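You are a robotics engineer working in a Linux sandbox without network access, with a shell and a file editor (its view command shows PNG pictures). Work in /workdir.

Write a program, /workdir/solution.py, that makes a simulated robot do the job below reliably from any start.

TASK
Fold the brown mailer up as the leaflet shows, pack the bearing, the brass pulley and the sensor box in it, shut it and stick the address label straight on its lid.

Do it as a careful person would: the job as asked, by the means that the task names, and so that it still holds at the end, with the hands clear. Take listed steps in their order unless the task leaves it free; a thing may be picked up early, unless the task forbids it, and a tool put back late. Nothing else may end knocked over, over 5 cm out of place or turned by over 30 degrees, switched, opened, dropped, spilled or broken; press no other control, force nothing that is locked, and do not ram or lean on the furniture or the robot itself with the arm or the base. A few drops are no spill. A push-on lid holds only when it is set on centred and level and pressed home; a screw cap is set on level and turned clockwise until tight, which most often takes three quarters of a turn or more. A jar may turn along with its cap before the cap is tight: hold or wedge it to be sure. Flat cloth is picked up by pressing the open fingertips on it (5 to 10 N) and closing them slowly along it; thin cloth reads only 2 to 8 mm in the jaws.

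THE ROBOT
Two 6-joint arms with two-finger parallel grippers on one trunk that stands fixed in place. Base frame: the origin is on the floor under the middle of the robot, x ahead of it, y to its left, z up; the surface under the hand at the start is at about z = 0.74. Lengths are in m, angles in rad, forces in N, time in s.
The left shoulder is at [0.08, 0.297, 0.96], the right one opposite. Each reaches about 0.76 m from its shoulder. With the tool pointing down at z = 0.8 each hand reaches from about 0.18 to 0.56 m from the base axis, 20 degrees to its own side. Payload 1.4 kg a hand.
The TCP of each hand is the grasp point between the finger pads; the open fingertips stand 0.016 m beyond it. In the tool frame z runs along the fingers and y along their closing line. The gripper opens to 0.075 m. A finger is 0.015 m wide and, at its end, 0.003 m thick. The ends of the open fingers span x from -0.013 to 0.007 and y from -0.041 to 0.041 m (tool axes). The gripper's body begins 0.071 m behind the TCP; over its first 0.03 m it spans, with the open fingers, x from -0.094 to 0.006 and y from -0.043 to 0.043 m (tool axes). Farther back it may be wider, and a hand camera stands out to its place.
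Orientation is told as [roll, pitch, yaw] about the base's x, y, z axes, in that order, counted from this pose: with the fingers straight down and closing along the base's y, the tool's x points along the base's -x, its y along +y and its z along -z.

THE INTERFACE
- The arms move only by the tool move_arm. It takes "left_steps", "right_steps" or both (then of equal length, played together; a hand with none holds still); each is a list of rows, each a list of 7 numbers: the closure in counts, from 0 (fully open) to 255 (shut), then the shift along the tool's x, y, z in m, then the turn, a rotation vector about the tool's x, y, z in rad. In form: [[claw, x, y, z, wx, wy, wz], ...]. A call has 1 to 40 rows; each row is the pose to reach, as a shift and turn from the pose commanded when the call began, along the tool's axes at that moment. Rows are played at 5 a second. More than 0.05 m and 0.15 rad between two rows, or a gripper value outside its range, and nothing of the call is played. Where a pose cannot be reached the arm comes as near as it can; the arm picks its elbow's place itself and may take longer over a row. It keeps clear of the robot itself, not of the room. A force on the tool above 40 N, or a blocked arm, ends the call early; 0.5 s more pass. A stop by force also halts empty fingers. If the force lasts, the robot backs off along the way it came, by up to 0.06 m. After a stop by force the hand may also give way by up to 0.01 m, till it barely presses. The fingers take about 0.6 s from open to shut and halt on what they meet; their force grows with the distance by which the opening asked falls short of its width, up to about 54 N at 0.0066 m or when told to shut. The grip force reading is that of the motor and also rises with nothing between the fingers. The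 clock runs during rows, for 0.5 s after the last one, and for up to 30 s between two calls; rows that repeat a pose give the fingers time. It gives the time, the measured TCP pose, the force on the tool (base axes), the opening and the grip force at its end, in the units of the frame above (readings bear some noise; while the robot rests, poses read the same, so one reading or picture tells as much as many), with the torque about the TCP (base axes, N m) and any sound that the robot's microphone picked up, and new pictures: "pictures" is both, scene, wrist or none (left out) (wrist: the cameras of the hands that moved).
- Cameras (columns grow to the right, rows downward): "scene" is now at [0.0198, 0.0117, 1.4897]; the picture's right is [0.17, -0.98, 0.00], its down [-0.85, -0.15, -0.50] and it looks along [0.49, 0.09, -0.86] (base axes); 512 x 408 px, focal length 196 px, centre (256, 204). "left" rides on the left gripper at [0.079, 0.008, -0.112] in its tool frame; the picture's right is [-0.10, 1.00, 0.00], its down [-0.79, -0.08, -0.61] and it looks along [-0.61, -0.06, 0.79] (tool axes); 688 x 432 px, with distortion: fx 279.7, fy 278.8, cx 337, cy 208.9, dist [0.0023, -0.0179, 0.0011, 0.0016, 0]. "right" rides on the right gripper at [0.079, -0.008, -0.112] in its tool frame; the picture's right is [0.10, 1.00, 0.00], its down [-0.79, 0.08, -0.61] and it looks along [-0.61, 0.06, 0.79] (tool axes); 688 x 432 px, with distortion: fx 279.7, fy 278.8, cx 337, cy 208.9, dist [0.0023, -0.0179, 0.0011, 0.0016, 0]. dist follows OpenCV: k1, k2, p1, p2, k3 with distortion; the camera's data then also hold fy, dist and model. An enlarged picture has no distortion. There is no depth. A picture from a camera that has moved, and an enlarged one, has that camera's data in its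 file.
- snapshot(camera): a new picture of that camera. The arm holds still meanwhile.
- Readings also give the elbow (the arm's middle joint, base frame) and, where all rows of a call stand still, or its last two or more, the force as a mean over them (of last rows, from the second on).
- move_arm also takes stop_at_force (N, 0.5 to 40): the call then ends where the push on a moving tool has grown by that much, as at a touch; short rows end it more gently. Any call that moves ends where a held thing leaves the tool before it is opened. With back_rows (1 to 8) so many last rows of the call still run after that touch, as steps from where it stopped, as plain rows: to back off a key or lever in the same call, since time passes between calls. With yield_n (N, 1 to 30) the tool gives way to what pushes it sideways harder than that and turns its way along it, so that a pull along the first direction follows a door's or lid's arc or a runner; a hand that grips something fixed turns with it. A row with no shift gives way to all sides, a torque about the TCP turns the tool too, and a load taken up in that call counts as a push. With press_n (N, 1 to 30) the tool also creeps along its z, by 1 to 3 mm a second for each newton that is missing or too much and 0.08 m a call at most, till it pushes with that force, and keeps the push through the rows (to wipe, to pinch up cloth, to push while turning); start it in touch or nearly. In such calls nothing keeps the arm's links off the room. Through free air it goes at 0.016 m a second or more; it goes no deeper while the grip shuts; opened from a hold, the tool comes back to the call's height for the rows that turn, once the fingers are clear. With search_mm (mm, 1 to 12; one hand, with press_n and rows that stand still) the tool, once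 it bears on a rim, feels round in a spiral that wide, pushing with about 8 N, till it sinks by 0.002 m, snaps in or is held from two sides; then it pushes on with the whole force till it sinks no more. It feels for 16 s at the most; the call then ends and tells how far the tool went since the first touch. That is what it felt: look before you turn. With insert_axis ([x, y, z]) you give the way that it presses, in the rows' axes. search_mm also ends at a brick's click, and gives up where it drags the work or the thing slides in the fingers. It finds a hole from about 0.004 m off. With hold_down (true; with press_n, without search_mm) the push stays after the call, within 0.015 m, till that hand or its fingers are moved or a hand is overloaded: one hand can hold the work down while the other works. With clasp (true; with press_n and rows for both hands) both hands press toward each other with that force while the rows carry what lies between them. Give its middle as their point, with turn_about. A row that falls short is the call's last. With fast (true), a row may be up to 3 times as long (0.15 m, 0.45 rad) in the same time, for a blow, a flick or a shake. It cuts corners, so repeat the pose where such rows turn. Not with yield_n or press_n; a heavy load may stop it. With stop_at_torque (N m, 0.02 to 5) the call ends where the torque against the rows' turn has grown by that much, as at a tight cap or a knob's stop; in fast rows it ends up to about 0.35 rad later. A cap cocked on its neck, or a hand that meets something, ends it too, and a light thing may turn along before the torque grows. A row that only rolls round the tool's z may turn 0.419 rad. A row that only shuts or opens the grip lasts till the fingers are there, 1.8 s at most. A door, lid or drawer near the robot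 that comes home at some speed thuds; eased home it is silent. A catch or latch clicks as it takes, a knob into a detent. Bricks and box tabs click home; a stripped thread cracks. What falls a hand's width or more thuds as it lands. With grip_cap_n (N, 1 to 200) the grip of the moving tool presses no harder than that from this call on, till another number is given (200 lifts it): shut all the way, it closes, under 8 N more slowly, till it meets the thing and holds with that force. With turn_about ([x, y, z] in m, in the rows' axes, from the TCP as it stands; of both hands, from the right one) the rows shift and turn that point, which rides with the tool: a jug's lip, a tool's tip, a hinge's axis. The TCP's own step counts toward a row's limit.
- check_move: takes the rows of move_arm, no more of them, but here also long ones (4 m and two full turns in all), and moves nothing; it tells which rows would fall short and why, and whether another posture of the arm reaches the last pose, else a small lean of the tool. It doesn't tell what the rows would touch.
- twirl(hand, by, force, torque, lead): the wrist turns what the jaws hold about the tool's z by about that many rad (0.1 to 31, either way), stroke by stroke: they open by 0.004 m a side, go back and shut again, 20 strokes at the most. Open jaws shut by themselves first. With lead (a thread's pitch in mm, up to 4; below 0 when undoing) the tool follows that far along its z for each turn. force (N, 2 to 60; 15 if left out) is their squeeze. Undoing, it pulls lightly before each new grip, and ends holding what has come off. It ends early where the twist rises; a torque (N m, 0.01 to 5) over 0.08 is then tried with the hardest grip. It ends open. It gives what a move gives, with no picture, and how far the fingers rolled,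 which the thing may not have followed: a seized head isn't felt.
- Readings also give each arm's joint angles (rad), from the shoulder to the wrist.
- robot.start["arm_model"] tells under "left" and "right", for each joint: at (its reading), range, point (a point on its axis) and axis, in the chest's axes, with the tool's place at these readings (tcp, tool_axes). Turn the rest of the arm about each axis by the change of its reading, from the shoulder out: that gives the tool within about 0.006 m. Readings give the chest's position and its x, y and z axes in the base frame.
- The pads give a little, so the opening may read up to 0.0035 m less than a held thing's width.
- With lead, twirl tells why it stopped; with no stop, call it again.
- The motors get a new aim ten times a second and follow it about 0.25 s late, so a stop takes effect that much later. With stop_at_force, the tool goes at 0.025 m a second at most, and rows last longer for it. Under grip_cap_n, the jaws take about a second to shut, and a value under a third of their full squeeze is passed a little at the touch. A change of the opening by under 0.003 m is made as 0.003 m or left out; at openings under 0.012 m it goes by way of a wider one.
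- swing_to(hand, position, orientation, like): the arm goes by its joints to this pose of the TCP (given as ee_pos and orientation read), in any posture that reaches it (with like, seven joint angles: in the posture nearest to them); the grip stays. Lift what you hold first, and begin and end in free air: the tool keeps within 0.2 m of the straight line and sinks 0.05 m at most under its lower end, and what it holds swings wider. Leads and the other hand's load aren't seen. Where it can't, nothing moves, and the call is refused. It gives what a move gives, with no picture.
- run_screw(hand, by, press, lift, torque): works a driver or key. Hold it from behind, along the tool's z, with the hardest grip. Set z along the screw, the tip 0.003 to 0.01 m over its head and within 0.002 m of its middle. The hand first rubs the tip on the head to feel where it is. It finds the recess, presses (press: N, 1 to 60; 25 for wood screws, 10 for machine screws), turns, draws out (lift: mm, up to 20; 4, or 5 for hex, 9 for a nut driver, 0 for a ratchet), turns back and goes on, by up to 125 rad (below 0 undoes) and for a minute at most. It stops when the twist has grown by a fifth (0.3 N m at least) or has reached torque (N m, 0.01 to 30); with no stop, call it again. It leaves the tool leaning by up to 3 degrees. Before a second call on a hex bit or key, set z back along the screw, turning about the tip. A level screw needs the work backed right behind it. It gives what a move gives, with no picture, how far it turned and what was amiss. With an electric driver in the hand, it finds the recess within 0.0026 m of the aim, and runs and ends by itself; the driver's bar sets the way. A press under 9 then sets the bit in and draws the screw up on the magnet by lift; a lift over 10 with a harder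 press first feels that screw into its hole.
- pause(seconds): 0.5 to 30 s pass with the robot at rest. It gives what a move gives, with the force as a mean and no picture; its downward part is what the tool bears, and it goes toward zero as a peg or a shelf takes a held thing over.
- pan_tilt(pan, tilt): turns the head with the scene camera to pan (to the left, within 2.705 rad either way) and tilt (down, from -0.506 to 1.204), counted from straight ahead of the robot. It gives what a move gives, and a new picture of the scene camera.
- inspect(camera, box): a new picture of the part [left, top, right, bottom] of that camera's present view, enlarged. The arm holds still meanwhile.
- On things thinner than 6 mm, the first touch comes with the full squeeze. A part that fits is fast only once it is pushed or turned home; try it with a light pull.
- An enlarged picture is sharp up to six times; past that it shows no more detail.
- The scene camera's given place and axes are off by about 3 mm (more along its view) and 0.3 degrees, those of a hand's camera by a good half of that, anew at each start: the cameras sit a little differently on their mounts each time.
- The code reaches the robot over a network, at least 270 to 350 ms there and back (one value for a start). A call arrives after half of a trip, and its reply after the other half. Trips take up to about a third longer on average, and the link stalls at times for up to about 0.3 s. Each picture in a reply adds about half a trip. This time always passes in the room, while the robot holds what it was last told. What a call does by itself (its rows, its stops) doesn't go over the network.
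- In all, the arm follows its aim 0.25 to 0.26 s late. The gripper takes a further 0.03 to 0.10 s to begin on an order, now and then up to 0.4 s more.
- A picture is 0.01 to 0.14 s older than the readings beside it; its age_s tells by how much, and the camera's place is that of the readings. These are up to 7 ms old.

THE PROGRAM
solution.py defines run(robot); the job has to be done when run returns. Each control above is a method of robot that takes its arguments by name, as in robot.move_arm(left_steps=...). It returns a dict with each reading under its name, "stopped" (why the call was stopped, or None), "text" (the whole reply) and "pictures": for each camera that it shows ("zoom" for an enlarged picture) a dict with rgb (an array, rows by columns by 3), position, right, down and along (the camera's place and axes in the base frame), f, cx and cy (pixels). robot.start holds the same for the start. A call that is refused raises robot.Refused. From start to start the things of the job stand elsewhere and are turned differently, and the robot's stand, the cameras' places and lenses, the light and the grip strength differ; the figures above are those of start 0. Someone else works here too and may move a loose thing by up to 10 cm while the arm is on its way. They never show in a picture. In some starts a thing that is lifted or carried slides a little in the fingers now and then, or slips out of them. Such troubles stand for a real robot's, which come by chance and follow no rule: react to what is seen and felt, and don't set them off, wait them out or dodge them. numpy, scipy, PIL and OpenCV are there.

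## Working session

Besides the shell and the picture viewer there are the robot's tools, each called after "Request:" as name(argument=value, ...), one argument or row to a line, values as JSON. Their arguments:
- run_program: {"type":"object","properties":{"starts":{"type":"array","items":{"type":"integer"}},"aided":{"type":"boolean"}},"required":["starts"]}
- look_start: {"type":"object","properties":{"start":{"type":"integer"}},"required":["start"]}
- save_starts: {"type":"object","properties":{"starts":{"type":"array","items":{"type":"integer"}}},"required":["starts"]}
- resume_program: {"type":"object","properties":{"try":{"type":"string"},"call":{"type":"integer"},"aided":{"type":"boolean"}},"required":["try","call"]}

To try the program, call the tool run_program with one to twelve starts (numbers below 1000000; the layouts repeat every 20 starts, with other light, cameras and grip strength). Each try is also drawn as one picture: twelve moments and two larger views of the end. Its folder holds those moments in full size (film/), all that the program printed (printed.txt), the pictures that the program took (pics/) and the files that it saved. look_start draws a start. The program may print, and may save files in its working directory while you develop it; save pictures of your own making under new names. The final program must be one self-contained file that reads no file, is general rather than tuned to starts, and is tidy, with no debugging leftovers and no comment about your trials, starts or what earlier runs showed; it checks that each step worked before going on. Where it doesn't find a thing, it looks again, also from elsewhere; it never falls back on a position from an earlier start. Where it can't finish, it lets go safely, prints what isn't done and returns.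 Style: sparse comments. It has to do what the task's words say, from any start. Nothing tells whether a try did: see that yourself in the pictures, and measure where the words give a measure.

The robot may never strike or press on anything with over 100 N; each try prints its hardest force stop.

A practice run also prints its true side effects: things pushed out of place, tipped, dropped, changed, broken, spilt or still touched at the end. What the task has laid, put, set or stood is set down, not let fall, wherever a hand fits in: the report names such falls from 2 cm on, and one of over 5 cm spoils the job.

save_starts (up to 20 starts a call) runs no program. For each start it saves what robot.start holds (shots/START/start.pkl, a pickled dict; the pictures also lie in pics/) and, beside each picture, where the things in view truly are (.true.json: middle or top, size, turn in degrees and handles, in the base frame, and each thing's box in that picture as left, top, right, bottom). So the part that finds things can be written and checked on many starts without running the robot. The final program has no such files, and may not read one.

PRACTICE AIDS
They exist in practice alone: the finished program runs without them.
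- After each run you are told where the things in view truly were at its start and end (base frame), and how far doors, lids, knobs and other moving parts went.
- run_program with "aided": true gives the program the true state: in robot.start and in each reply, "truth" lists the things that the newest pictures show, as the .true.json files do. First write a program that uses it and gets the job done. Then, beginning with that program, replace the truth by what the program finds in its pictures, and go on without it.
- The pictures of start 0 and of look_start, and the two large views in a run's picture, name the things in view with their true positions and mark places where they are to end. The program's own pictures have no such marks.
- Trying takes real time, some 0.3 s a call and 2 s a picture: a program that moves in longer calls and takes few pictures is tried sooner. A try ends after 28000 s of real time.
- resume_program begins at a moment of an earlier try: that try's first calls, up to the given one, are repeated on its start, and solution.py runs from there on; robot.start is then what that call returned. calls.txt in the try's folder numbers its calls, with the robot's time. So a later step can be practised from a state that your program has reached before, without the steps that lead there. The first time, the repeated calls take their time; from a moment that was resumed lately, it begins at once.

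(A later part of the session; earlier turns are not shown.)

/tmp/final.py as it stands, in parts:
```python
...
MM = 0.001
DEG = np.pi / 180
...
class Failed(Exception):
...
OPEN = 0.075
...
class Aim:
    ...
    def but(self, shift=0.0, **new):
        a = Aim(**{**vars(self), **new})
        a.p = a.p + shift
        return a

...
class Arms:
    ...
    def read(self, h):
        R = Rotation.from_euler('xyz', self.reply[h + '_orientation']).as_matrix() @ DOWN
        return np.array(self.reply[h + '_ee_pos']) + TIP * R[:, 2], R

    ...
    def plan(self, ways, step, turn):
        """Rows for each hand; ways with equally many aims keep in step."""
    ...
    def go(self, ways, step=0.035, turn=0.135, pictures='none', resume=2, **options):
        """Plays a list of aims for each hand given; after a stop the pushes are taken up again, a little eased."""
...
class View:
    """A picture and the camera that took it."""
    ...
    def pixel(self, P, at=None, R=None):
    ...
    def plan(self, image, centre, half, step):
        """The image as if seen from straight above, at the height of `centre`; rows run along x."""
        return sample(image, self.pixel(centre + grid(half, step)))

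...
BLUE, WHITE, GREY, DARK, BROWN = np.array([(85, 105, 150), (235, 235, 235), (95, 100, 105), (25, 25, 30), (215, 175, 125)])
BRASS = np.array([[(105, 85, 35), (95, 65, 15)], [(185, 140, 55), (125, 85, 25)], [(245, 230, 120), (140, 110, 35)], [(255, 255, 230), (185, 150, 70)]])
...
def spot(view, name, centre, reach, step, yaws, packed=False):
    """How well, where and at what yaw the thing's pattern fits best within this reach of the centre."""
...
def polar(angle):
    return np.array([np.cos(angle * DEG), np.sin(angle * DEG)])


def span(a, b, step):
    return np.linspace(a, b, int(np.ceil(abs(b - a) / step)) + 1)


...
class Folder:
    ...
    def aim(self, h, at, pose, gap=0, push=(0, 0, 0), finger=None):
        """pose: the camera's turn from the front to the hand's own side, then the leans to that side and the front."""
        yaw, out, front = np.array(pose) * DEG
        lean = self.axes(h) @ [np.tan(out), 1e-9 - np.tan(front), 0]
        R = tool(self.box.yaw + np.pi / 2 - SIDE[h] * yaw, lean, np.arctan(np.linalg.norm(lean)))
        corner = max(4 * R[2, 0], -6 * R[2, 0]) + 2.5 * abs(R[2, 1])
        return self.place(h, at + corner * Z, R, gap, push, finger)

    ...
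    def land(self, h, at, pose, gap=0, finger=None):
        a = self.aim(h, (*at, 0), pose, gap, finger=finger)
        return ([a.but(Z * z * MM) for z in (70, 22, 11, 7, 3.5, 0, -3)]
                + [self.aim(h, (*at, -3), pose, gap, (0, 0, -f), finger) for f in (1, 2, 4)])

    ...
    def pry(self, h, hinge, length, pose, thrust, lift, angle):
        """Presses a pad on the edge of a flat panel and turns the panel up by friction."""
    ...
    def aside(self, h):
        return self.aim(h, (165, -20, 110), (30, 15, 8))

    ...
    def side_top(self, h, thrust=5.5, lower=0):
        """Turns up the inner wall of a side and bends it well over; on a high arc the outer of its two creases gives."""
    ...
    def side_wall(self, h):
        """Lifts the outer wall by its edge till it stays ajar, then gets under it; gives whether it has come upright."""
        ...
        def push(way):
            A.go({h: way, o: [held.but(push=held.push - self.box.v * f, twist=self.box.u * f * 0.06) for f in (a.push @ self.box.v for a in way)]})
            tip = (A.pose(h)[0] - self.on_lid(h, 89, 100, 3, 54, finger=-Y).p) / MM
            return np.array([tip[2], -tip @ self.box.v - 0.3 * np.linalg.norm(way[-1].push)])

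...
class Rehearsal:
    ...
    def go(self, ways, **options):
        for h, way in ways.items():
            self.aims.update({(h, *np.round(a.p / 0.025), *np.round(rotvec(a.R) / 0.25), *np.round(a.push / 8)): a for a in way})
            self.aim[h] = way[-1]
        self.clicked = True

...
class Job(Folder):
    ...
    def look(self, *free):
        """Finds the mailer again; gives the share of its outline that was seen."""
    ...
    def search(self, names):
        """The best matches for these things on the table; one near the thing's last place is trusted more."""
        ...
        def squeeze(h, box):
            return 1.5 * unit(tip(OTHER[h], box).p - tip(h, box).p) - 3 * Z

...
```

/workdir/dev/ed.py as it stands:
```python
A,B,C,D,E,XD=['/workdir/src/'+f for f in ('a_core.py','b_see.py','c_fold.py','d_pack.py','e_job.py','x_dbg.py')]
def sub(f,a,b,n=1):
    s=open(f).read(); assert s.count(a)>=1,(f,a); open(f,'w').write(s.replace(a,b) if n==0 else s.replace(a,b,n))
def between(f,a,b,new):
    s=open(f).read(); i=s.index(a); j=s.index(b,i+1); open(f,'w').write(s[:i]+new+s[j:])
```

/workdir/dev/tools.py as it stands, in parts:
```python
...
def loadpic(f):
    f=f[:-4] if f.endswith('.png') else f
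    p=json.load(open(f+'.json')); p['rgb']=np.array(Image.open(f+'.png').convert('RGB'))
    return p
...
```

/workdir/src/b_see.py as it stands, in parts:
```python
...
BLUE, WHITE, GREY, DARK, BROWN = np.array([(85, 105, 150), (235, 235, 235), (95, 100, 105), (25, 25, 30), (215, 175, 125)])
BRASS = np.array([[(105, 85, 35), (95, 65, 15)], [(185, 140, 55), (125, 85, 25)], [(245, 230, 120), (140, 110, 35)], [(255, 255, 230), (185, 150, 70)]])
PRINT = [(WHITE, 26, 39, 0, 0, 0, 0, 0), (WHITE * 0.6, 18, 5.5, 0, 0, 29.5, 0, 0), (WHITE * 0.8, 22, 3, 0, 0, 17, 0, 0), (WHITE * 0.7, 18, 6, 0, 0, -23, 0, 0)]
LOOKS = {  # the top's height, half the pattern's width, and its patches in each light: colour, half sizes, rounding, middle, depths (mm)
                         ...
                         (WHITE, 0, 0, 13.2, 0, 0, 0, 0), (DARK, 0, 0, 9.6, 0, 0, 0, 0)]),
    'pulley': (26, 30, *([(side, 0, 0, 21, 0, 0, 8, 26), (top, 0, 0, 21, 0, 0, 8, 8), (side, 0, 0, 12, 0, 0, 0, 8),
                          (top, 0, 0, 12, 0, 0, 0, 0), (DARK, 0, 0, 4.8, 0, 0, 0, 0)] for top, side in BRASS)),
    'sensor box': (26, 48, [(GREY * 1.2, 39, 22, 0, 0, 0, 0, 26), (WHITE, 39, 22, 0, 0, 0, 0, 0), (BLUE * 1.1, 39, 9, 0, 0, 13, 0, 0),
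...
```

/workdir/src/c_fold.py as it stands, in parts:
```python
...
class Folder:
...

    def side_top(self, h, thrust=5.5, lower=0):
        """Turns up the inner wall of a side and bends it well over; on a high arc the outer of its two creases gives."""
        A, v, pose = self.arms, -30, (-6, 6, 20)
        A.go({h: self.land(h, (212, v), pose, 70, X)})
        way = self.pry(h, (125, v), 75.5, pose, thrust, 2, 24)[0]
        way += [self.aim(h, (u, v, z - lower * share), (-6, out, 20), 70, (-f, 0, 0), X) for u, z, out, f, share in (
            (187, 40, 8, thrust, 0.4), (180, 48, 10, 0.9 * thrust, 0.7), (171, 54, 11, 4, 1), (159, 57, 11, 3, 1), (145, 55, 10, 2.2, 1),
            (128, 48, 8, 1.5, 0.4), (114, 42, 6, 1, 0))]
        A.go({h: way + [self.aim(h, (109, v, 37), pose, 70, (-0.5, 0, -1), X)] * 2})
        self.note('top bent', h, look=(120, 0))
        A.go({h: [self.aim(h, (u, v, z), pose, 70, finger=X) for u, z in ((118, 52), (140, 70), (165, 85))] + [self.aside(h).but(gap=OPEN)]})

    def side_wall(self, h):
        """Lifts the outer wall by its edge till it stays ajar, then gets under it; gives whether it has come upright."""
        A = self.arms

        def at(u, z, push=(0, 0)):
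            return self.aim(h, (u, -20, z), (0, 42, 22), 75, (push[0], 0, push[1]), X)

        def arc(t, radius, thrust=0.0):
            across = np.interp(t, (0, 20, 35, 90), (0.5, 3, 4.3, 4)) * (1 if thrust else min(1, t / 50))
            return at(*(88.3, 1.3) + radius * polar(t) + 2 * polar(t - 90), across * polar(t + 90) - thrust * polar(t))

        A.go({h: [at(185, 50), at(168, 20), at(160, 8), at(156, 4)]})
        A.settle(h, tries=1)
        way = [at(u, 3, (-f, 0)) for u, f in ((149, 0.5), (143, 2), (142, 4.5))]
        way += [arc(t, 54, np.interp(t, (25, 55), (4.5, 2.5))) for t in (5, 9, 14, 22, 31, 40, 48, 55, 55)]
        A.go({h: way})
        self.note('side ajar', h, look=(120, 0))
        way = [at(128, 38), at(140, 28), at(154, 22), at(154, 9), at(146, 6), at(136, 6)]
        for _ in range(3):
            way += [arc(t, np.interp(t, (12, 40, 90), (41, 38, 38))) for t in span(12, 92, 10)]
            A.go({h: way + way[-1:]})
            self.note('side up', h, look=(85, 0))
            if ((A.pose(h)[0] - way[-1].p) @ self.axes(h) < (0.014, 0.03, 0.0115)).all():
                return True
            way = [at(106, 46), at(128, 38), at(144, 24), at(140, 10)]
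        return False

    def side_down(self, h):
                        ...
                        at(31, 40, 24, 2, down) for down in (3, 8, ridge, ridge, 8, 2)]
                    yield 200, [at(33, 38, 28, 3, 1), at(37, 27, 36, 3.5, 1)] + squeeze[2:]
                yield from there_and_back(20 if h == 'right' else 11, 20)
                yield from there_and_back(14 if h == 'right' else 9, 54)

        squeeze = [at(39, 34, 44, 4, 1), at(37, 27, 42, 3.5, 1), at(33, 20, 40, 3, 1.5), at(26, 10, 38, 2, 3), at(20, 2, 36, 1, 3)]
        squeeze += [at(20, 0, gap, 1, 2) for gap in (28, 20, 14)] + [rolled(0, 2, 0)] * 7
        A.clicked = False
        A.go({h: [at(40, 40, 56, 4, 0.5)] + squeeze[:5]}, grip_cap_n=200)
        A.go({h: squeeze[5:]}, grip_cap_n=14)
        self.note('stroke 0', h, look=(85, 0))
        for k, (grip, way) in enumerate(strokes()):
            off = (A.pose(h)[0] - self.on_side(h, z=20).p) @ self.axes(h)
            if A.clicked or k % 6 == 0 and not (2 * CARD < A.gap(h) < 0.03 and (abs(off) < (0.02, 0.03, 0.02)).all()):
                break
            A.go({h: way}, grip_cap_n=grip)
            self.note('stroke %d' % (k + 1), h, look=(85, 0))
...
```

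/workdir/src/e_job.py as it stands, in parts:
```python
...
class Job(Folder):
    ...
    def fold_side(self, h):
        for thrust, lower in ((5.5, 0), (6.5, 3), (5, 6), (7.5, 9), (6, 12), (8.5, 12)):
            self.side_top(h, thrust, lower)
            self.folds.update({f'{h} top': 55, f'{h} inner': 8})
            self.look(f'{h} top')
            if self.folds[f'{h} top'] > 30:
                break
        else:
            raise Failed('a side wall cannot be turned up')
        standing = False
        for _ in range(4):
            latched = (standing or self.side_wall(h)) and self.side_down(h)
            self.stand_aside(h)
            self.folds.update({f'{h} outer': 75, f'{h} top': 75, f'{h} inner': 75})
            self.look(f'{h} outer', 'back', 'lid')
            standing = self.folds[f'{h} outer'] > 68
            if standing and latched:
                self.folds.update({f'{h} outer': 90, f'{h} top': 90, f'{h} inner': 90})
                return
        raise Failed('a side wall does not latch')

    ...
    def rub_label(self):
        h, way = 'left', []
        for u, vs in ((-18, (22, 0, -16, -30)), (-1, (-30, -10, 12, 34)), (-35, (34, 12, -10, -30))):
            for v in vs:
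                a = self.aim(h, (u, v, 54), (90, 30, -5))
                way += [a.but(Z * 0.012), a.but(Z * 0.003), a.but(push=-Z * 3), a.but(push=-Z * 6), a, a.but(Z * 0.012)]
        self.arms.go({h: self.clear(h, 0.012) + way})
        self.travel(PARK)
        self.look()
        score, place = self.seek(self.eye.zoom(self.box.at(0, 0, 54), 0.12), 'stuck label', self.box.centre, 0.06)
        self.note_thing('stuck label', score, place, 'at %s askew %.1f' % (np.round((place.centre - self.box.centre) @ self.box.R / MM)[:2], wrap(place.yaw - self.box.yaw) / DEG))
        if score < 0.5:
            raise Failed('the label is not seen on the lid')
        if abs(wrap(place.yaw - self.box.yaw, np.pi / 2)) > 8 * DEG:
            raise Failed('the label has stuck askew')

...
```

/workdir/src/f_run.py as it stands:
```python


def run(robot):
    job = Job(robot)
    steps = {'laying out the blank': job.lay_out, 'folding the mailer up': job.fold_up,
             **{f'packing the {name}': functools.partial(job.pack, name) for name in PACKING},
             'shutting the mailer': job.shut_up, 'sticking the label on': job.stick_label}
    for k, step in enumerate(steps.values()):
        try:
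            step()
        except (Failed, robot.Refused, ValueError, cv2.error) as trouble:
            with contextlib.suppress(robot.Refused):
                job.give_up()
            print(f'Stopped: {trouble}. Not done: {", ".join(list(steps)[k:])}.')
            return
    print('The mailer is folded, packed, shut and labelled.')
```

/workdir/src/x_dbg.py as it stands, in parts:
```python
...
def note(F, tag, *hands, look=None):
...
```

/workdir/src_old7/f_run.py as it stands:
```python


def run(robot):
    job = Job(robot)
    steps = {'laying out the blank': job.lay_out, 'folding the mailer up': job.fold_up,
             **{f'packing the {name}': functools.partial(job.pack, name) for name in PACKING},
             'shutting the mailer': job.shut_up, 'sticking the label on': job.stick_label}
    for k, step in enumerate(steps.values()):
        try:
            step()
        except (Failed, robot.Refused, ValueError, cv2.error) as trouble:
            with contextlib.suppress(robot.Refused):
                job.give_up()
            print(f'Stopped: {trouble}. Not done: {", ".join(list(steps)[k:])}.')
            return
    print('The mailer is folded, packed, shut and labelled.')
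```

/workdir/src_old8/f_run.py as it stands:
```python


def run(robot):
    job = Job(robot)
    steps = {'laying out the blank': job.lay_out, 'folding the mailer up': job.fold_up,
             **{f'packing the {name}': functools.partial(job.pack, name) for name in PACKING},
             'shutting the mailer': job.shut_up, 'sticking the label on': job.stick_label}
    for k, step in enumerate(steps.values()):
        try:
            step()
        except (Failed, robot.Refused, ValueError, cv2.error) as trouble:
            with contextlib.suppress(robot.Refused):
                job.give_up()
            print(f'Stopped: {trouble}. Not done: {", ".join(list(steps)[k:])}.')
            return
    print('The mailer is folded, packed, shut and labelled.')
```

```bash
cd /workdir; cat > /tmp/e1.py <<'E'
exec(open('/workdir/dev/ed.py').read())
between(C, "    def side_top(self, h", "    def side_wall(self, h):", '''    def side_top(self, h, thrust=5.5, lower=0, ajar=0):
        """Turns up the inner wall of a side and bends it well over; on a high arc the outer of its two creases gives."""
        A, v, pose = self.arms, -30, (-6, 6, 20)

        def at(u, z, out=6, inward=0.0, down=0.0):
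            return self.aim(h, (u, v, max(z, 2)), (-6, out, 20), 70, (-inward, 0, -down), X)

        if ajar > 6:
            lower, angles = 7 + lower, span(ajar, 77, 11)
            arc = [(142, 1.3 - lower) + 58.5 * polar(t) for t in angles]
            way = [at(*arc[0] + shift) for shift in ((18, 65), (18, 15), (16, 0), (6, 0))]
            way += [at(*p, 5 + t / 13, min(2.5 + (t - ajar) / 4, np.interp(t, (45, 77), (thrust, 3.5)))) for t, p in zip(angles, arc)]
        else:
            A.go({h: self.land(h, (212, v), pose, 70, X)})
            way = self.pry(h, (125, v), 75.5, pose, thrust, 2, 24)[0]
            way += [at(187, 40 - 0.4 * lower, 8, thrust), at(180, 48 - 0.7 * lower, 10, 0.9 * thrust), at(171, 54 - lower, 11, 4), at(159, 57 - lower, 11, 3)]
        way += [at(145, 55 - min(lower, 8), 10, 2.4), at(128, 48 - min(lower, 8) / 3, 8, 2), at(114, 42, 6, 1.8, 0.5)]
        A.go({h: way + [at(108, 36, 6, 1.8, 2)] * 2})
        self.note('top bent', h, look=(120, 0))
        A.go({h: [at(118, 52), at(140, 70), at(165, 85), self.aside(h).but(gap=OPEN)]})

''')
sub(C, "        A.go({h: [at(40, 40, 56, 4, 0.5)] + squeeze[:5]}, grip_cap_n=200)",
"""        way = [at(43, 46, 75, 4, 0), at(42, 43, 63, 4, 0.5)] if A.aim[h].push.any() else [at(z, 25, 56, -2, 0) for z in (85, 45)]
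        A.go({h: way + [at(40, 40, 54, 4, 0.5)] + squeeze[:5]}, grip_cap_n=200)""")
between(E, "        for thrust, lower in ((5.5, 0)", "        else:\n            raise Failed('a side wall cannot be turned up')", '''        for thrust, lower in ((5.5, 0), (6.5, 3), (5, 6), (7.5, 3), (6, 9), (8.5, 6), (6.5, 12), (7.5, 9)):
            self.side_top(h, thrust, lower, self.folds.get(f'{h} top', 0))
            self.folds.update({f'{h} top': 60, f'{h} inner': 2})
            self.look(f'{h} top')
            if self.folds[f'{h} top'] > 47:
                break
''')
sub(E, "way += [a.but(Z * 0.012), a.but(Z * 0.003), a.but(push=-Z * 3), a.but(push=-Z * 6), a, a.but(Z * 0.012)]",
       "way += [a.but(Z * z * MM) for z in (12, 6, 2)] + [a.but(push=-Z * f) for f in (1.5, 3.5, 6, 0)] + [a.but(Z * 0.012)]")
E
python3 /tmp/e1.py; grep -n "def scan_folds" -A22 src/b_see.py; grep -n "def outlines" -B22 -A28 src/b_see.py
```

```text
211:def scan_folds(view, box, folds, free):
212-    """The angles of the free folds that match the brown patch best; in doubt they stay as they were expected."""
213-    def match(name, angle):
214-        mask = np.zeros(view.brown.shape, np.uint8)
215-        for P in outlines(box, {**folds, name: angle}):
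216-            cv2.fillPoly(mask, [np.round(view.pixel(P) * 16).astype(np.int32)], 1, shift=4)
217-        return (view.brown * mask).sum() - 3 * abs(angle - folds.get(name, 0))
218-
219-    for name in free:
220-        folds = {**folds, name: max(range(0, 111, 3), key=lambda angle: match(name, angle))}
221-    return folds
222-
223-
224-def fit_mailer(view, box, folds, free=()):
225-    """Fits the place and the free folds to the edges seen; also gives the share of the edges that were found."""
226-    def state(x):
227-        return Box(box.centre[:2] + x[:2], box.yaw + x[2]), {**folds, **{k: folds.get(k, 0) + a / DEG for k, a in zip(free, x[3:])}}
228-
229-    x = np.zeros(3 + len(free))
230-    for reach in (12, 10, 8, 6, 4, 3, 3):
231-        rim = Rim(view, *state(x))
232-
233-        def pixels(x):
118-    'lid': ('back', X, 104.5, [(78.5, 104.5), (78.5, 204.5)]),
119-    'flap': ('lid', X, 204.5, [(73, 204.5), (73, 231), (71.2, 239.5), (65.7, 247.4), (58, 251.7), (50, 253.2)]),
120-    'front ear': ('front', -Y, 85, [(85, -103.6), (107.5, -102.3), (133.3, -87.5), (133.3, -59.5), (129.5, -55.2), (85, -55.2)]),
121-    'back ear': ('back', -Y, 85, [(85, 55.2), (129.5, 55.2), (133.3, 59.5), (133.3, 87.5), (107.5, 102), (85, 103.3)]),
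122-    'wing': ('lid', -Y, 77, [(77, 107.5), (80.5, 107.5), (92.8, 112.9), (100.8, 119.5), (110.5, 131.5), (122, 150.9), (122, 183), (77, 199.7)]),
123-    'outer': ('base', -Y, 88.3, [(88.3, -53.6), (141.5, -53.6), (141.5, 53.6), (88.3, 53.6)]),
124-    'top': ('outer', -Y, 141.5, [(141.5, -49.5), (148, -49.2), (148, 49.2), (141.5, 49.5)]),
125-    'inner': ('top', -Y, 148, [(148, -49.2), (200.5, -46.2), (200.5, 46.2), (148, 49.2)])}
126-
127-
128-class Box:
129-    """A place on the table. For the mailer, u runs to its right and v toward its lid, from the middle of its base."""
130-
131-    def __init__(self, centre, yaw):
132-        self.centre, self.yaw = np.array([centre[0], centre[1], TABLE]), yaw
133-        self.R = rot(Z * yaw)
134-        self.u, self.v = self.R[:, 0], self.R[:, 1]
135-
136-    def at(self, u, v, z=0.0):
137-        return self.centre + self.R @ np.array([u, v, z]) * MM
138-
139-
140:def outlines(box, folds, eye=None):
141-    """The corners of each panel's half, on the face turned to the eye. Folds are in degrees, by panel or by hand and panel."""
142-    shapes = []
143-    for h in HANDS:
144-        M, poses = box.R * [-SIDE[h], 1, 1], {None: (np.eye(3), 0 * Z)}
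145-        for name, (parent, axis, place, corners) in PANELS.items():
146-            R, p = poses[parent]
147-            hinge, turn = place * np.cross(Z, axis), rot(axis * folds.get(f'{h} {name}', folds.get(name, 0)) * DEG)
148-            R, p = poses[name] = R @ turn, p + R @ (hinge - turn @ hinge)
149-            if axis[0]:
150-                corners = corners + [(0, corners[-1][1]), (0, corners[0][1])]
151-            P = box.centre + (np.array(corners) @ R.T[:2] + p + 1.3 * Z) @ M.T * MM
152-            face = M @ R[:, 2]
153-            shapes.append(P if eye is None else P + 1.1 * MM * face * np.sign((eye - P[0]) @ face))
154-    return shapes
155-
156-
157-def corners_on(P, centre, half, step):
158-    return np.round(((P - centre)[:, 1::-1] / step + round(half / step)) * 16).astype(np.int32)
159-
160-
161-def shadow(view, shapes, centre, half, step):
162-    """The part of the table round `centre` that the shapes hide from the camera."""
163-    mask = np.zeros((2 * round(half / step) + 1,) * 2, np.uint8)
164-    for P in shapes:
165-        cv2.fillPoly(mask, [corners_on(view.cast(P), centre, half, step)], 1, shift=4)
166-    return mask
167-
168-
```

```bash
cd /workdir; cat > /tmp/e2.py <<'E'
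exec(open('/workdir/dev/ed.py').read())
sub(B, "[(245, 230, 120), (140, 110, 35)], [(255, 255, 230), (185, 150, 70)]])", "[(245, 230, 120), (140, 110, 35)],\n                  [(255, 240, 130), (225, 170, 45)], [(255, 255, 230), (185, 150, 70)]])")
sub(B, """    'pulley': (26, 30, *([(side, 0, 0, 21, 0, 0, 8, 26), (top, 0, 0, 21, 0, 0, 8, 8), (side, 0, 0, 12, 0, 0, 0, 8),
                          (top, 0, 0, 12, 0, 0, 0, 0), (DARK, 0, 0, 4.8, 0, 0, 0, 0)] for top, side in BRASS)),""",
"""    'pulley': (26, 30, *([(side, 0, 0, 21, 0, 0, hub, hub + 18), (top, 0, 0, 21, 0, 0, hub, hub), (side, 0, 0, 12, 0, 0, 0, hub),
                          (top, 0, 0, 12, 0, 0, 0, 0), (DARK, 0, 0, 4.8, 0, 0, 0, 0)] for top, side in BRASS for hub in (8, 0))),""")
E
python3 /tmp/e2.py; cat dev/lib.py | head -30; ls dev; cat dev/t_part.py 2>/dev/null | head -40
```

```text
import sys,glob,pickle,json,time
sys.path.insert(0,'/workdir/dev')
from tools import loadpic
from PIL import Image
exec(''.join(open('/workdir/src/'+f).read() for f in ('a_core.py','b_see.py')))
np.set_printoptions(linewidth=200,suppress=True)
an1.py
an2.py
base.py
cal.pkl
chk.py
chk1.py
chk2.py
dp.py
ed.py
fake.py
lab.py
lay.py
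lib.py
model.py
mont.py
mot.py
opt.py
opt2.py
pack.py
parts.py
reach.py
reach2.py
smoke.py
t_9.py
t_ear.py
t_ear2.py
t_ear3.py
t_grip.py
t_jam.py
t_m.py
t_m2.py
t_m3.py
t_m4.py
t_m5.py
t_p2.py
t_part.py
t_part2.py
t_part3.py
t_plan.py
t_see.py
t_see2.py
t_see3.py
tools.py
top.py
tpl.py
vis0.py
exec(open('/workdir/dev/lib.py').read())
import re
TN={'bearing':'bearing','pulley':'brass pulley','sensor box':'sensor box'}
def truth(k):
    T={}
    for c in ('scene','left','right'):
        for t in json.load(open(f'/workdir/shots/{k%20}/pics/000_{c}.true.json'))['things']: T[t['name']]=t
    return T
def seek(view,name,centre,reach,packed=False):
    turning = name not in ('bearing', 'pulley')
    place = spot(view, name, centre, reach, 0.002, np.arange(0, 360, 10 if turning else 360) * DEG, packed)[1]
    return spot(view, name, place.centre, 0.008, 0.0007, place.yaw + (np.arange(-7, 8) * DEG if turning else np.zeros(1)), packed)
done=set()
for f in sorted(glob.glob('/workdir/runs/0[6-9]*/pics/005_zoom.png')):
    k=int(re.search(r'start(\d+)',f)[1])
    if k in done: continue
    p=loadpic(f)
    if abs(p["f"]-680)>60 or k<44 or k in (45,46,47): continue
    done.add(k); v=View(p,0.25); T=truth(k); o='%3d'%k
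    for name in ('pulley',):
        if TN[name] not in T: o+=' | ?'; continue
        c=np.array(T[TN[name]]['centre'])
        s,pl=seek(v,name,c,0.02)
        # best false
        rgb=v.rgb.copy(); q=v.pixel(c); w=View({**p,'rgb':cv2.circle(rgb.copy(),tuple(int(x) for x in q),34,np.median(rgb.reshape(-1,3),0).tolist(),-1)},0.25)
        s2,p2=seek(w,name,np.array([0.45,0.24]),0.29)
        o+=' | %s %.2f err %s false %.2f'%(name,s,np.round((pl.centre-c)[:2]*1000),s2)
    print(o)
```

```bash
cd /workdir/dev; cat > t_part4.py <<'E'
exec(open('/workdir/dev/lib.py').read())
import re
def truth(k):
    T={}
    for c in ('scene','left','right'):
        for t in json.load(open(f'/workdir/shots/{k%20}/pics/000_{c}.true.json'))['things']: T[t['name']]=t
    return T
def seek(view,name,centre,reach,packed=False):
    turning = name not in ('bearing', 'pulley')
    place = spot(view, name, centre, reach, 0.002, np.arange(0, 360, 10 if turning else 360) * DEG, packed)[1]
    return spot(view, name, place.centre, 0.008, 0.0007, place.yaw + (np.arange(-7, 8) * DEG if turning else np.zeros(1)), packed)
for n in ('063','064','066'):
    v=View(loadpic(f'/workdir/runs/094_start139/pics/{n}_zoom.png'),0.25); s,p=seek(v,'pulley',np.array([.49,.33]),0.06); print(n,'%.2f'%s,p.centre)
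for d in sorted(glob.glob('/workdir/runs/09[2-4]_*')):
    k=int(re.search(r'start(\d+)',d)[1]); T=truth(k)
    if 'brass pulley' not in T: continue
    for f in sorted(glob.glob(d+'/pics/00[5-9]_zoom.png')):
        p=loadpic(f); v=View(p,0.25); c=np.array(T['brass pulley']['centre'])
        if not (600<p['f']<760 and v.pixel(np.array([.45,.24,.74]))[0]>200 and v.pixel(np.array([.45,.24,.74]))[0]<320): continue
        t0=time.time(); s,pl=seek(v,'pulley',np.array([0.45,0.24]),0.29); t=time.time()-t0
        rgb=v.rgb.copy(); q=v.pixel(c); w=View({**p,'rgb':cv2.circle(rgb.copy(),tuple(int(x) for x in q),34,np.median(rgb.reshape(-1,3),0).tolist(),-1)},0.25)
        s2,p2=seek(w,'pulley',np.array([0.45,0.24]),0.29)
        def brass(v,pl): return v.plan(v.warmth,np.r_[pl.centre[:2],.76],0.014,0.002).mean()-np.percentile(v.warmth,92)
        print(k,'%.2f err %s w %.2f| false %.2f w %.2f t %.2f'%(s,np.round((pl.centre-c)[:2]*1000),brass(v,pl),s2,brass(w,p2),t)); break
E
python3 t_part4.py
```

```text
063 0.79 [0.49 0.33 0.74]
064 0.79 [0.49 0.33 0.74]
066 0.79 [0.49 0.33 0.74]
100 0.80 err [ 4. -2.] w 0.06| false 0.67 w -0.00 t 0.68
104 0.84 err [1. 7.] w 0.30| false 0.62 w -0.00 t 0.73
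107 0.80 err [-3. -2.] w 0.27| false 0.66 w -0.31 t 0.68
108 0.78 err [3. 0.] w 0.01| false 0.56 w -0.01 t 0.70
110 0.91 err [1. 5.] w 0.30| false 0.63 w -0.01 t 0.66
112 0.85 err [-1. -0.] w 0.42| false 0.63 w 0.14 t 0.63
114 0.87 err [-13.  -1.] w 0.01| false 0.69 w -0.01 t 0.73
115 0.86 err [7. 7.] w 0.24| false 0.61 w -0.01 t 0.59
116 0.81 err [7. 6.] w 0.28| false 0.58 w 0.00 t 0.67
117 0.89 err [-4. -6.] w 0.09| false 0.49 w 0.00 t 0.73
118 0.86 err [-1.  3.] w 0.44| false 0.65 w 0.18 t 0.85
119 0.85 err [-8.  3.] w 0.29| false 0.65 w 0.01 t 0.70
104 0.84 err [1. 7.] w 0.30| false 0.61 w -0.00 t 0.63
107 0.80 err [-3. -2.] w 0.27| false 0.66 w -0.31 t 0.70
108 0.78 err [3. 0.] w 0.02| false 0.56 w -0.01 t 0.64
110 0.90 err [1. 5.] w 0.30| false 0.63 w -0.01 t 0.63
114 0.87 err [-13.  -1.] w 0.02| false 0.69 w -0.01 t 0.73
116 0.81 err [7. 6.] w 0.28| false 0.59 w 0.00 t 0.73
121 0.84 err [-3. -3.] w 0.09| false 0.65 w -0.00 t 0.68
122 0.78 err [-2.  5.] w 0.09| false 0.66 w -0.01 t 0.72
123 0.90 err [4. 5.] w 0.22| false 0.71 w -0.30 t 0.68
125 0.81 err [-1.  2.] w 0.11| false 0.54 w -0.00 t 0.66
126 0.89 err [ 0. -5.] w 0.20| false 0.53 w 0.01 t 0.85
129 0.91 err [3. 3.] w 0.31| false 0.49 w 0.14 t 0.72
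131 0.85 err [-3.  2.] w 0.11| false 0.69 w -0.28 t 0.73
132 0.85 err [5. 2.] w 0.44| false 0.64 w 0.14 t 0.65
133 0.84 err [5. 8.] w 0.26| false 0.67 w -0.00 t 0.69
135 0.89 err [ 3. -0.] w 0.19| false 0.68 w -0.29 t 0.72
137 0.87 err [-8. -1.] w 0.26| false 0.63 w -0.00 t 0.67
138 0.86 err [9. 7.] w 0.38| false 0.66 w 0.10 t 0.71
139 0.77 err [-2. -2.] w 0.15| false 0.62 w 0.02 t 0.65
140 0.82 err [10.  1.] w 0.09| false 0.68 w -0.00 t 0.70
141 0.85 err [ 1. -1.] w 0.10| false 0.67 w -0.00 t 0.74
143 0.88 err [8. 3.] w 0.25| false 0.65 w 0.00 t 0.65
144 0.89 err [6. 2.] w 0.29| false 0.63 w -0.01 t 0.64
146 0.86 err [-3. -9.] w 0.08| false 0.60 w 0.01 t 0.72
```

```bash
cd /workdir; grep -l "" runs/0[789]*/log.txt | wc -l; grep -H "parked.*False\|(left hand): the held" runs/0[789]*/log.txt | cut -c1-170; grep -c parked runs/09[0-4]*/log.txt | awk -F: '{s+=$2}END{print s}'; for s in 132 137; do sed -n '/== set/,/== sensor/p' runs/094_start$s/log.txt | cut -c1-130; done; grep -h "^ *[0-9]* \(bearing\|pulley\|sensor box\).* at \[" runs/094_*/log.txt | sed 's/^ *[0-9]* //; s/([^)]*) //' | sort
```

```text
100
runs/084_start25/log.txt:!! stopped in row 9 (left hand): the held thing left the tool; the commanded pose is now the  8 of 15 []
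runs/084_start25/log.txt: 49 [127] parked [0.39 0.42] False: l(463 241 50) e(-1 2 2) g0 F(0 0 2)
runs/084_start25/log.txt:!! stopped in row 6 (left hand): the held thing left the tool; the commanded pose is now the  5 of 11 []
runs/084_start25/log.txt: 63 [160] parked [0.39 0.42] False: l(466 235 45) e(0 -2 -1) g0 F(-1 1 0)
runs/084_start37/log.txt:!! stopped in row 5 (left hand): the held thing left the tool; the commanded pose is now the  4 of 5 []
runs/085_start41/log.txt:!! stopped in row 3 (left hand): the held thing left the tool; the commanded pose is now the  2 of 3 []
runs/085_start41/log.txt:!! stopped in row 1 (left hand): the held thing left the tool; the commanded pose is now the  0 of 3 []
runs/088_start76/log.txt:!! stopped in row 7 (left hand): the held thing left the tool; the commanded pose is now the  6 of 10 []
runs/088_start76/log.txt: 33 [100] parked [0.56 0.46] False: l(-59 -280 55) e(0 0 0) g0 F(0 1 0)
runs/092_start115/log.txt:!! stopped in row 8 (left hand): the held thing left the tool; the commanded pose is now the  7 of 8 []
runs/092_start117/log.txt:!! stopped in row 3 (left hand): the held thing left the tool; the commanded pose is now the  2 of 9 []
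runs/092_start119/log.txt:!! stopped in row 1 (left hand): the held thing left the tool; the commanded pose is now the  0 of 1 []
runs/092_start119/log.txt:!! stopped in row 1 (left hand): the held thing left the tool; the commanded pose is now the  0 of 3 []
runs/094_start139/log.txt:!! stopped in row 8 (left hand): the held thing left the tool; the commanded pose is now the  7 of 8 []
runs/094_start139/log.txt: 30 [74] parked [0.44 0.36] False: l(415 -54 48) e(0 0 0) g1 F(-1 0 0)
99
== set: call 213 sim 606 real 1612
216 bearing 0.82 (321 289) err(2 3) tilt 0 space 16 grip [30.   42.    0.    0.08]
221 [621] shut: l(284 -83 7) e(1 -2 -1) g46 F(0 0 0)
223 [624] lifted: l(282 -81 45) e(-1 0 1) g46 F(2 0 -3)
224 [626] beside: l(215 -6 48) e(0 0 3) g46 F(1 -2 -1)
225 look (407 9 -90) seen 0.99 err(4 1 -0.2) lid=-1 | bw=89 fw=89 lbe=89 lfe=89 liw=85 low=90 lwt=94
227 [633] over: l(-16 12 76) e(0 -1 -1) g46 F(3 -3 0)
230 [638] there: l(-35 32 21) e(0 -1 -1) g46 F(1 -1 0)
231 [640] down: l(-37 33 12) e(-2 0 6) g46 F(2 -2 3)
234 look (409 4 -89) seen 0.99 err(4 1 0.1) lid=-2 | 
235 bearing 0.55 (436 -30) err(4 1) tilt 0 at [34. 27.]
== bearing: call 236 sim 653 real 1702
239 pulley 0.68 (440 442) err(2 5) tilt 0 space 46 grip [ 0.   23.    0.    0.08]
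244 [667] shut: l(437 39 4) e(0 -2 -2) g39 F(0 1 1)
246 [670] lifted: l(437 41 43) e(-1 0 0) g39 F(0 2 -4)
247 [673] beside: l(214 -30 46) e(-1 3 3) g39 F(0 1 -2)
248 look (409 4 -89) seen 0.98 err(4 1 -0.1) lid=-2 | bw=89 fw=89 lbe=89 lfe=89 liw=85 low=90 lwt=94
250 [679] over: l(3 -14 74) e(-1 0 -1) g39 F(3 -2 -2)
254 [686] there: l(-34 -14 21) e(1 2 0) g39 F(2 -2 -1)
255 [688] down: l(-36 -13 9) e(-1 2 5) g39 F(2 -2 2)
258 look (409 4 -89) seen 0.98 err(4 1 0.1) lid=-2 | 
259 pulley 0.53 (394 -31) err(5 1) tilt 0 at [ 34. -16.]
== pulley: call 260 sim 700 real 1797
263 sensor box 0.72 (501 325) err(3 8 1) tilt 0 space 45 grip [ 0.   36.    0.    0.08]
267 [714] shut: l(319 101 13) e(0 0 -1) g44 F(0 -1 0)
269 [717] lifted: l(319 100 49) e(0 -1 -2) g44 F(0 -1 -2)
270 [719] beside: l(215 -12 51) e(0 2 0) g44 F(0 0 -1)
271 look (409 4 -89) seen 0.98 err(4 1 -0.1) lid=-2 | bw=89 fw=89 lbe=89 lfe=89 liw=85 low=90 lwt=94
273 [725] over: l(26 3 84) e(-1 0 1) g44 F(1 -1 1)
277 [730] there: l(27 4 27) e(0 -2 -2) g44 F(1 -2 0)
278 [733] down: l(24 5 18) e(-3 0 6) g44 F(2 -1 5)
281 look (409 4 -89) seen 0.99 err(4 1 0.1) lid=-2 | 
282 sensor box 0.74 (410 30) err(4 1 0) tilt 0 at [-26.   2.]
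== sensor: call 283 sim 745 real 1882
== set: call 193 sim 529 real 1390
196 bearing 0.92 (382 381) err(-9 -1) tilt 0 space 23 grip [ 0.   42.    0.    0.08]
201 [543] shut: l(368 -20 6) e(-1 -1 -2) g46 F(0 1 0)
203 [546] lifted: l(370 -20 43) e(1 -1 -1) g46 F(-1 -1 -3)
204 [548] beside: l(216 -6 47) e(1 -1 2) g46 F(0 -1 -1)
205 look (409 12 -89) seen 0.98 err(-7 -1 -0.0) lid=-1 | bw=89 fw=89 lbe=89 lfe=89 liw=99 low=90 lwt=80
207 [554] over: l(-16 13 78) e(0 0 1) g46 F(1 0 -1)
210 [559] there: l(-35 32 21) e(0 -1 -2) g46 F(0 -1 -1)
211 [562] down: l(-38 34 12) e(-3 1 7) g46 F(1 -1 2)
214 look (414 3 -87) seen 1.00 err(-7 -1 -0.5) lid=-2 | 
215 bearing 0.58 (442 -29) err(-7 -1) tilt 0 at [33. 27.]
== bearing: call 216 sim 573 real 1478
219 pulley 0.82 (476 441) err(-3 -3) tilt 0 space 45 grip [ 0.   23.    0.    0.08]
224 [587] shut: l(434 83 6) e(0 0 0) g41 F(0 1 1)
226 [590] lifted: l(434 82 42) e(0 -1 -1) g41 F(0 -1 -4)
227 [593] beside: l(215 -30 43) e(0 2 0) g41 F(0 1 -1)
228 look (414 3 -87) seen 0.98 err(-7 -1 -0.3) lid=-2 | bw=89 fw=89 lbe=89 lfe=89 liw=99 low=90 lwt=80
230 [599] over: l(4 -15 75) e(0 0 0) g41 F(3 -3 -1)
234 [605] there: l(-37 -16 24) e(-2 -1 3) g41 F(2 -2 -1)
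235 [607] down: l(-38 -15 12) e(-3 0 8) g41 F(1 -1 1)
238 look (413 2 -87) seen 0.98 err(-8 -1 0.1) lid=-2 | 
239 pulley 0.70 (399 -37) err(-7 -1) tilt 0 at [ 38. -16.]
== pulley: call 240 sim 619 real 1572
243 sensor box 0.90 (501 321) err(-7 -1 0) tilt 0 space 45 grip [ 0.   36.    0.    0.08]
248 [634] shut: l(313 109 13) e(0 0 -1) g44 F(0 0 0)
250 [636] lifted: l(314 108 50) e(1 -1 -1) g44 F(-1 -2 -2)
251 [639] beside: l(214 -11 51) e(-1 3 0) g44 F(3 -1 -1)
252 look (413 2 -87) seen 0.97 err(-8 -1 -0.4) lid=-2 | bw=89 fw=89 lbe=89 lfe=89 liw=99 low=90 lwt=80
255 [645] over: l(28 3 82) e(1 -1 -2) g44 F(0 0 0)
259 [650] there: l(25 7 30) e(-2 1 1) g44 F(2 -1 0)
260 [652] down: l(22 8 18) e(-5 2 6) g44 F(-1 0 1)
263 look (413 2 -87) seen 0.97 err(-8 -1 0.0) lid=-2 | 
264 sensor box 0.69 (418 25) err(-7 0 0) tilt 0 at [-22.   6.]
== sensor: call 265 sim 664 real 1654
bearing 0.48 err(-1 -2) tilt 0 at [32. 27.]
bearing 0.53 err(-4 -8) tilt 0 at [36. 24.]
bearing 0.54 err(6 -2) tilt 0 at [30. 23.]
bearing 0.55 err(-1 1) tilt 0 at [33. 23.]
bearing 0.55 err(3 6) tilt 0 at [33. 27.]
bearing 0.55 err(4 1) tilt 0 at [34. 27.]
bearing 0.56 err(2 0) tilt 0 at [33. 28.]
bearing 0.57 err(9 5) tilt 0 at [33. 23.]
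bearing 0.58 err(-7 -1) tilt 0 at [33. 27.]
bearing 0.63 err(5 2) tilt 0 at [30. 22.]
pulley 0.49 err(8 5) tilt 0 at [ 37. -20.]
pulley 0.53 err(5 1) tilt 0 at [ 34. -16.]
pulley 0.54 err(3 5) tilt 0 at [ 33. -14.]
pulley 0.66 err(-3 -8) tilt 0 at [ 35. -20.]
pulley 0.68 err(-2 0) tilt 0 at [ 34. -18.]
pulley 0.68 err(0 -2) tilt 0 at [ 36. -19.]
pulley 0.68 err(3 0) tilt 0 at [ 34. -16.]
pulley 0.70 err(-7 -1) tilt 0 at [ 38. -16.]
pulley 0.70 err(4 2) tilt 0 at [ 37. -22.]
pulley 0.71 err(6 -3) tilt 0 at [ 32. -24.]
sensor box 0.63 err(-1 1 0) tilt 0 at [-26.   5.]
sensor box 0.64 err(4 3 0) tilt 0 at [-25.  -2.]
sensor box 0.66 err(6 -2 -0) tilt 0 at [-25.  -1.]
sensor box 0.68 err(0 -1 0) tilt 0 at [-24.   3.]
sensor box 0.68 err(9 5 0) tilt 0 at [-24.  -0.]
sensor box 0.69 err(-3 -8 0) tilt 0 at [-28.   1.]
sensor box 0.69 err(-7 0 0) tilt 0 at [-22.   6.]
sensor box 0.71 err(3 -1 0) tilt 0 at [-28.   2.]
sensor box 0.71 err(3 6 0) tilt 0 at [-26.   1.]
sensor box 0.74 err(4 1 0) tilt 0 at [-26.   2.]
```

```bash
cd /workdir; (python3 dev/smoke.py 5 dbg > /tmp/smoke.txt 2>&1 &); sed -n '/== front/,/== back/p;/== wings/,/== shut/p' runs/094_start140/log.txt | cut -c1-170;  sed -n '/== wings/,/== flap/p' runs/094_start135/log.txt | cut -c1-150; grep -h "lid=8\|lid=9\|lid=7" runs/094_*/log.txt | sed 's/ |.*//' | awk '{print $NF}' | tr '\n' ' '; grep -h "bare" runs/094_*/log.txt | awk '{print $NF}' | tr '\n' ' '
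```

```text
== front: call 73 sim 207 real 465
 75 [217] edge: r(31 174 29) e(-56 3 17) g70 F(1 0 -1) l(58 143 5) e(3 -7 0) g0 F(1 -1 23)
 77 [224] edge: r(32 175 25) e(-56 3 15) g70 F(2 -4 1) l(58 143 5) e(3 -7 0) g0 F(1 -1 23)
 79 [231] edge: r(31 174 26) e(-57 3 15) g70 F(1 0 -1) l(58 143 6) e(3 -7 0) g0 F(1 0 22)
 81 [238] edge: r(32 174 27) e(-55 3 16) g70 F(-1 1 -1) l(58 143 6) e(3 -7 0) g0 F(0 -2 23)
 83 [246] edge: r(33 173 27) e(-55 2 16) g70 F(1 -1 -1) l(58 143 6) e(3 -7 0) g0 F(2 -2 23)
 88 look (357 65 -86) seen 0.92 err(6 -3 0.2) back=2 lid=-2 right wing=-1 | rfe=6
 90 [272] edge: r(88 169 7) e(1 -2 -2) g71 F(10 -4 -1) l(59 144 5) e(4 -6 -1) g0 F(1 -1 25)
 92 [282] wing pinched: r(92 166 6) e(0 1 -6) g3 F(1 2 0) l(59 144 5) e(4 -6 -1) g0 F(1 -2 24)
 95 [299] moved: r(91 129 75) e(-1 2 -2) g3 F(0 0 0) l(132 -10 5) e(0 -5 1) g0 F(1 1 24)
 96 [304] wall 136: r(85 -22 80) e(-13 -1 5) g3 F(-5 2 1) l(132 -10 6) e(0 -5 1) g0 F(0 0 25)
 98 [312] wall down: r(87 -30 69) e(-11 1 11) g3 F(2 -3 7) l(49 8 30) e(4 -4 8) g0 F(2 6 23)
101 [322] released: r(131 26 130) e(-2 0 -5) g30 F(-2 4 -1) l(167 -22 107) e(2 -2 -5) g0 F(1 1 -1)
103 look (407 85 -118) seen 0.75 err(5 -1 0.2) back=83 lid=2 right wing=-3 | fw=72 rbe=-11 rfe=6 rlw=-4.1
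== back: call 104 sim 328 real 733
== wings: call 273 sim 736 real 1763
278 [743] flap 24 r 36 give 3 force 7.0: r(-12 61 186) e(-2 -2 -2) g53 F(2 4 3) l(53 48 108) e(1 -4 -5) g5 F(0 -8 7)
279 [745] flap 41 r 35 give 4 force 6.8: r(-11 52 180) e(-1 -3 -4) g53 F(-1 7 4) l(53 48 107) e(1 -4 -6) g5 F(-2 -5 6)
280 [746] flap 53 r 33 give 5 force 6.1: r(-11 47 173) e(-1 0 -2) g53 F(-1 4 4) l(53 47 107) e(1 -5 -6) g5 F(0 -3 7)
281 [748] flap 70 r 30 give 5 force 6.1: r(-11 45 164) e(-1 2 -4) g54 F(0 3 5) l(53 47 107) e(1 -5 -6) g5 F(1 -2 7)
282 [749] flap 78 r 28 give 6 force 5.4: r(-11 46 160) e(-1 6 2) g54 F(0 2 5) l(52 46 107) e(0 -5 -6) g5 F(-1 -2 8)
283 [751] flap 86 r 25 give 7 force 6.0: r(-10 47 155) e(0 8 2) g54 F(0 2 6) l(52 46 107) e(0 -6 -6) g5 F(0 0 7)
284 [752] flap 100 r 23 give 8 force 6.5: r(-9 48 150) e(1 10 2) g54 F(-1 0 6) l(52 45 107) e(0 -6 -6) g5 F(0 1 7)
285 [755] flap held: r(-6 34 129) e(4 -1 -6) g42 F(1 -3 -4) l(53 48 107) e(1 -4 -6) g5 F(0 0 7)
291 [764] flap 76 r 34 give 1 force 4.5: r(-8 45 162) e(2 -3 -10) g54 F(-1 3 3) l(53 49 107) e(1 -3 -6) g5 F(0 -2 6)
292 [766] flap 92 r 31 give 3 force 3.0: r(-7 46 153) e(3 2 -1) g55 F(0 1 2) l(53 48 107) e(1 -3 -6) g5 F(0 0 7)
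293 [767] flap 100 r 30 give 3 force 2.6: r(-7 47 148) e(3 4 4) g55 F(0 0 3) l(52 48 107) e(0 -4 -6) g5 F(-1 -1 7)
294 [769] flap held: r(-9 40 145) e(1 3 10) g26 F(0 1 4) l(53 47 107) e(1 -5 -6) g5 F(0 -1 7)
== flap: call 294 sim 769 real 1869
295 [775] flap squeezed: r(-10 40 145) e(0 3 10) g26 F(2 -1 4)
296 [779] lowered: r(-17 -24 89) e(-7 -4 -4) g26 F(-2 0 3)
297 [780] entered: r(-15 -37 62) e(-5 -4 -7) g26 F(-2 1 2)
298 [783] unrolled: r(-5 -57 61) e(5 -4 -7) g56 F(0 -3 2)
299 [785] home: r(-4 -60 51) e(6 -4 2) g56 F(3 -4 16)
300 [788] off: r(-14 -51 150) e(-4 4 0) g56 F(0 1 -2)
302 look (413 1 -86) seen 0.94 err(6 -2 0.2)  | lfe=89 liw=86 llw=103 low=90 lwt=94 rfe=89 riw=86 rlw=89 row=90 rwt=93
303 look (417 -2 -86) seen 0.82 err(10 -5 -0.4) lid=83 | lfe=89 liw=86 low=90 lwt=94 rbe=89 rfe=89 riw=86 rlw=89 row=90 rwt=93
307 look (413 1 -86) seen 0.94 err(6 -2 0.2)  | lfe=89 liw=86 llw=103 low=90 lwt=94 rfe=89 riw=86 rlw=89 row=90 rwt=93
308 look (417 -3 -86) seen 0.81 err(10 -6 -0.4) lid=83 | lfe=89 liw=86 low=90 lwt=94 rbe=89 rfe=89 riw=86 rlw=89 row=90 rwt=93
== shut: call 308 sim 814 real 1968
== wings: call 279 sim 722 real 1809
284 [729] flap 17 r 29 give 3 force 7.0: r(-7 67 182) e(3 3 -7) g53 F(0 8 3) l(53 50 105) e(1 -1 -4) g6 F(0 -7 8)
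285 [730] flap 20 r 29 give 3 force 7.6: r(-7 65 181) e(3 6 -4) g53 F(1 8 6) l(53 50 105) e(1 -1 -4) g6 F(1 -7 8)
286 [732] flap 41 r 28 give 4 force 8.4: r(-7 55 176) e(3 -2 -9) g53 F(0 7 5) l(53 50 105) e(1 -2 -4) g6 F(1 -6 7)
287 [733] flap 67 r 27 give 6 force 7.3: r(-7 48 165) e(3 1 -11) g54 F(-2 9 6) l(52 49 105) e(0 -2 -5) g6 F(0 -3 8)
288 [735] flap 83 r 23 give 7 force 5.8: r(-7 49 157) e(3 9 -4) g54 F(-1 7 7) l(52 48 104) e(0 -3 -5) g6 F(0 -3 7)
289 [736] flap 94 r 21 give 8 force 5.2: r(-7 50 153) e(3 13 3) g54 F(0 2 6) l(51 48 105) e(-1 -4 -5) g6 F(1 -1 7)
290 [738] flap 124 r 47 give 8 force 5.4: r(-2 32 128) e(8 -6 -16) g54 F(1 -3 1) l(51 48 105) e(-1 -4 -5) g6 F(1 1 6)
296 [748] flap 85 r 33 give 3 force 4.5: r(-8 44 158) e(2 -4 -12) g55 F(0 2 2) l(52 51 105) e(0 -1 -4) g6 F(0 1 7)
297 [749] flap 103 r 29 give 6 force 3.0: r(-8 45 148) e(2 3 -2) g55 F(-1 2 4) l(50 49 105) e(-2 -3 -5) g6 F(0 -1 6)
298 [751] flap held: r(-10 36 145) e(0 0 9) g26 F(2 -1 3) l(52 49 105) e(0 -2 -5) g6 F(-1 -2 7)
== flap: call 298 sim 751 real 1903
lid=87 lid=87 lid=92 lid=89 lid=87 lid=87 lid=83 lid=83 lid=87 lid=89 lid=90 -0.15: 0.13: 0.15: -0.14: -0.10: -0.02: -0.13: -0.14: -0.07: 0.13: 
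```

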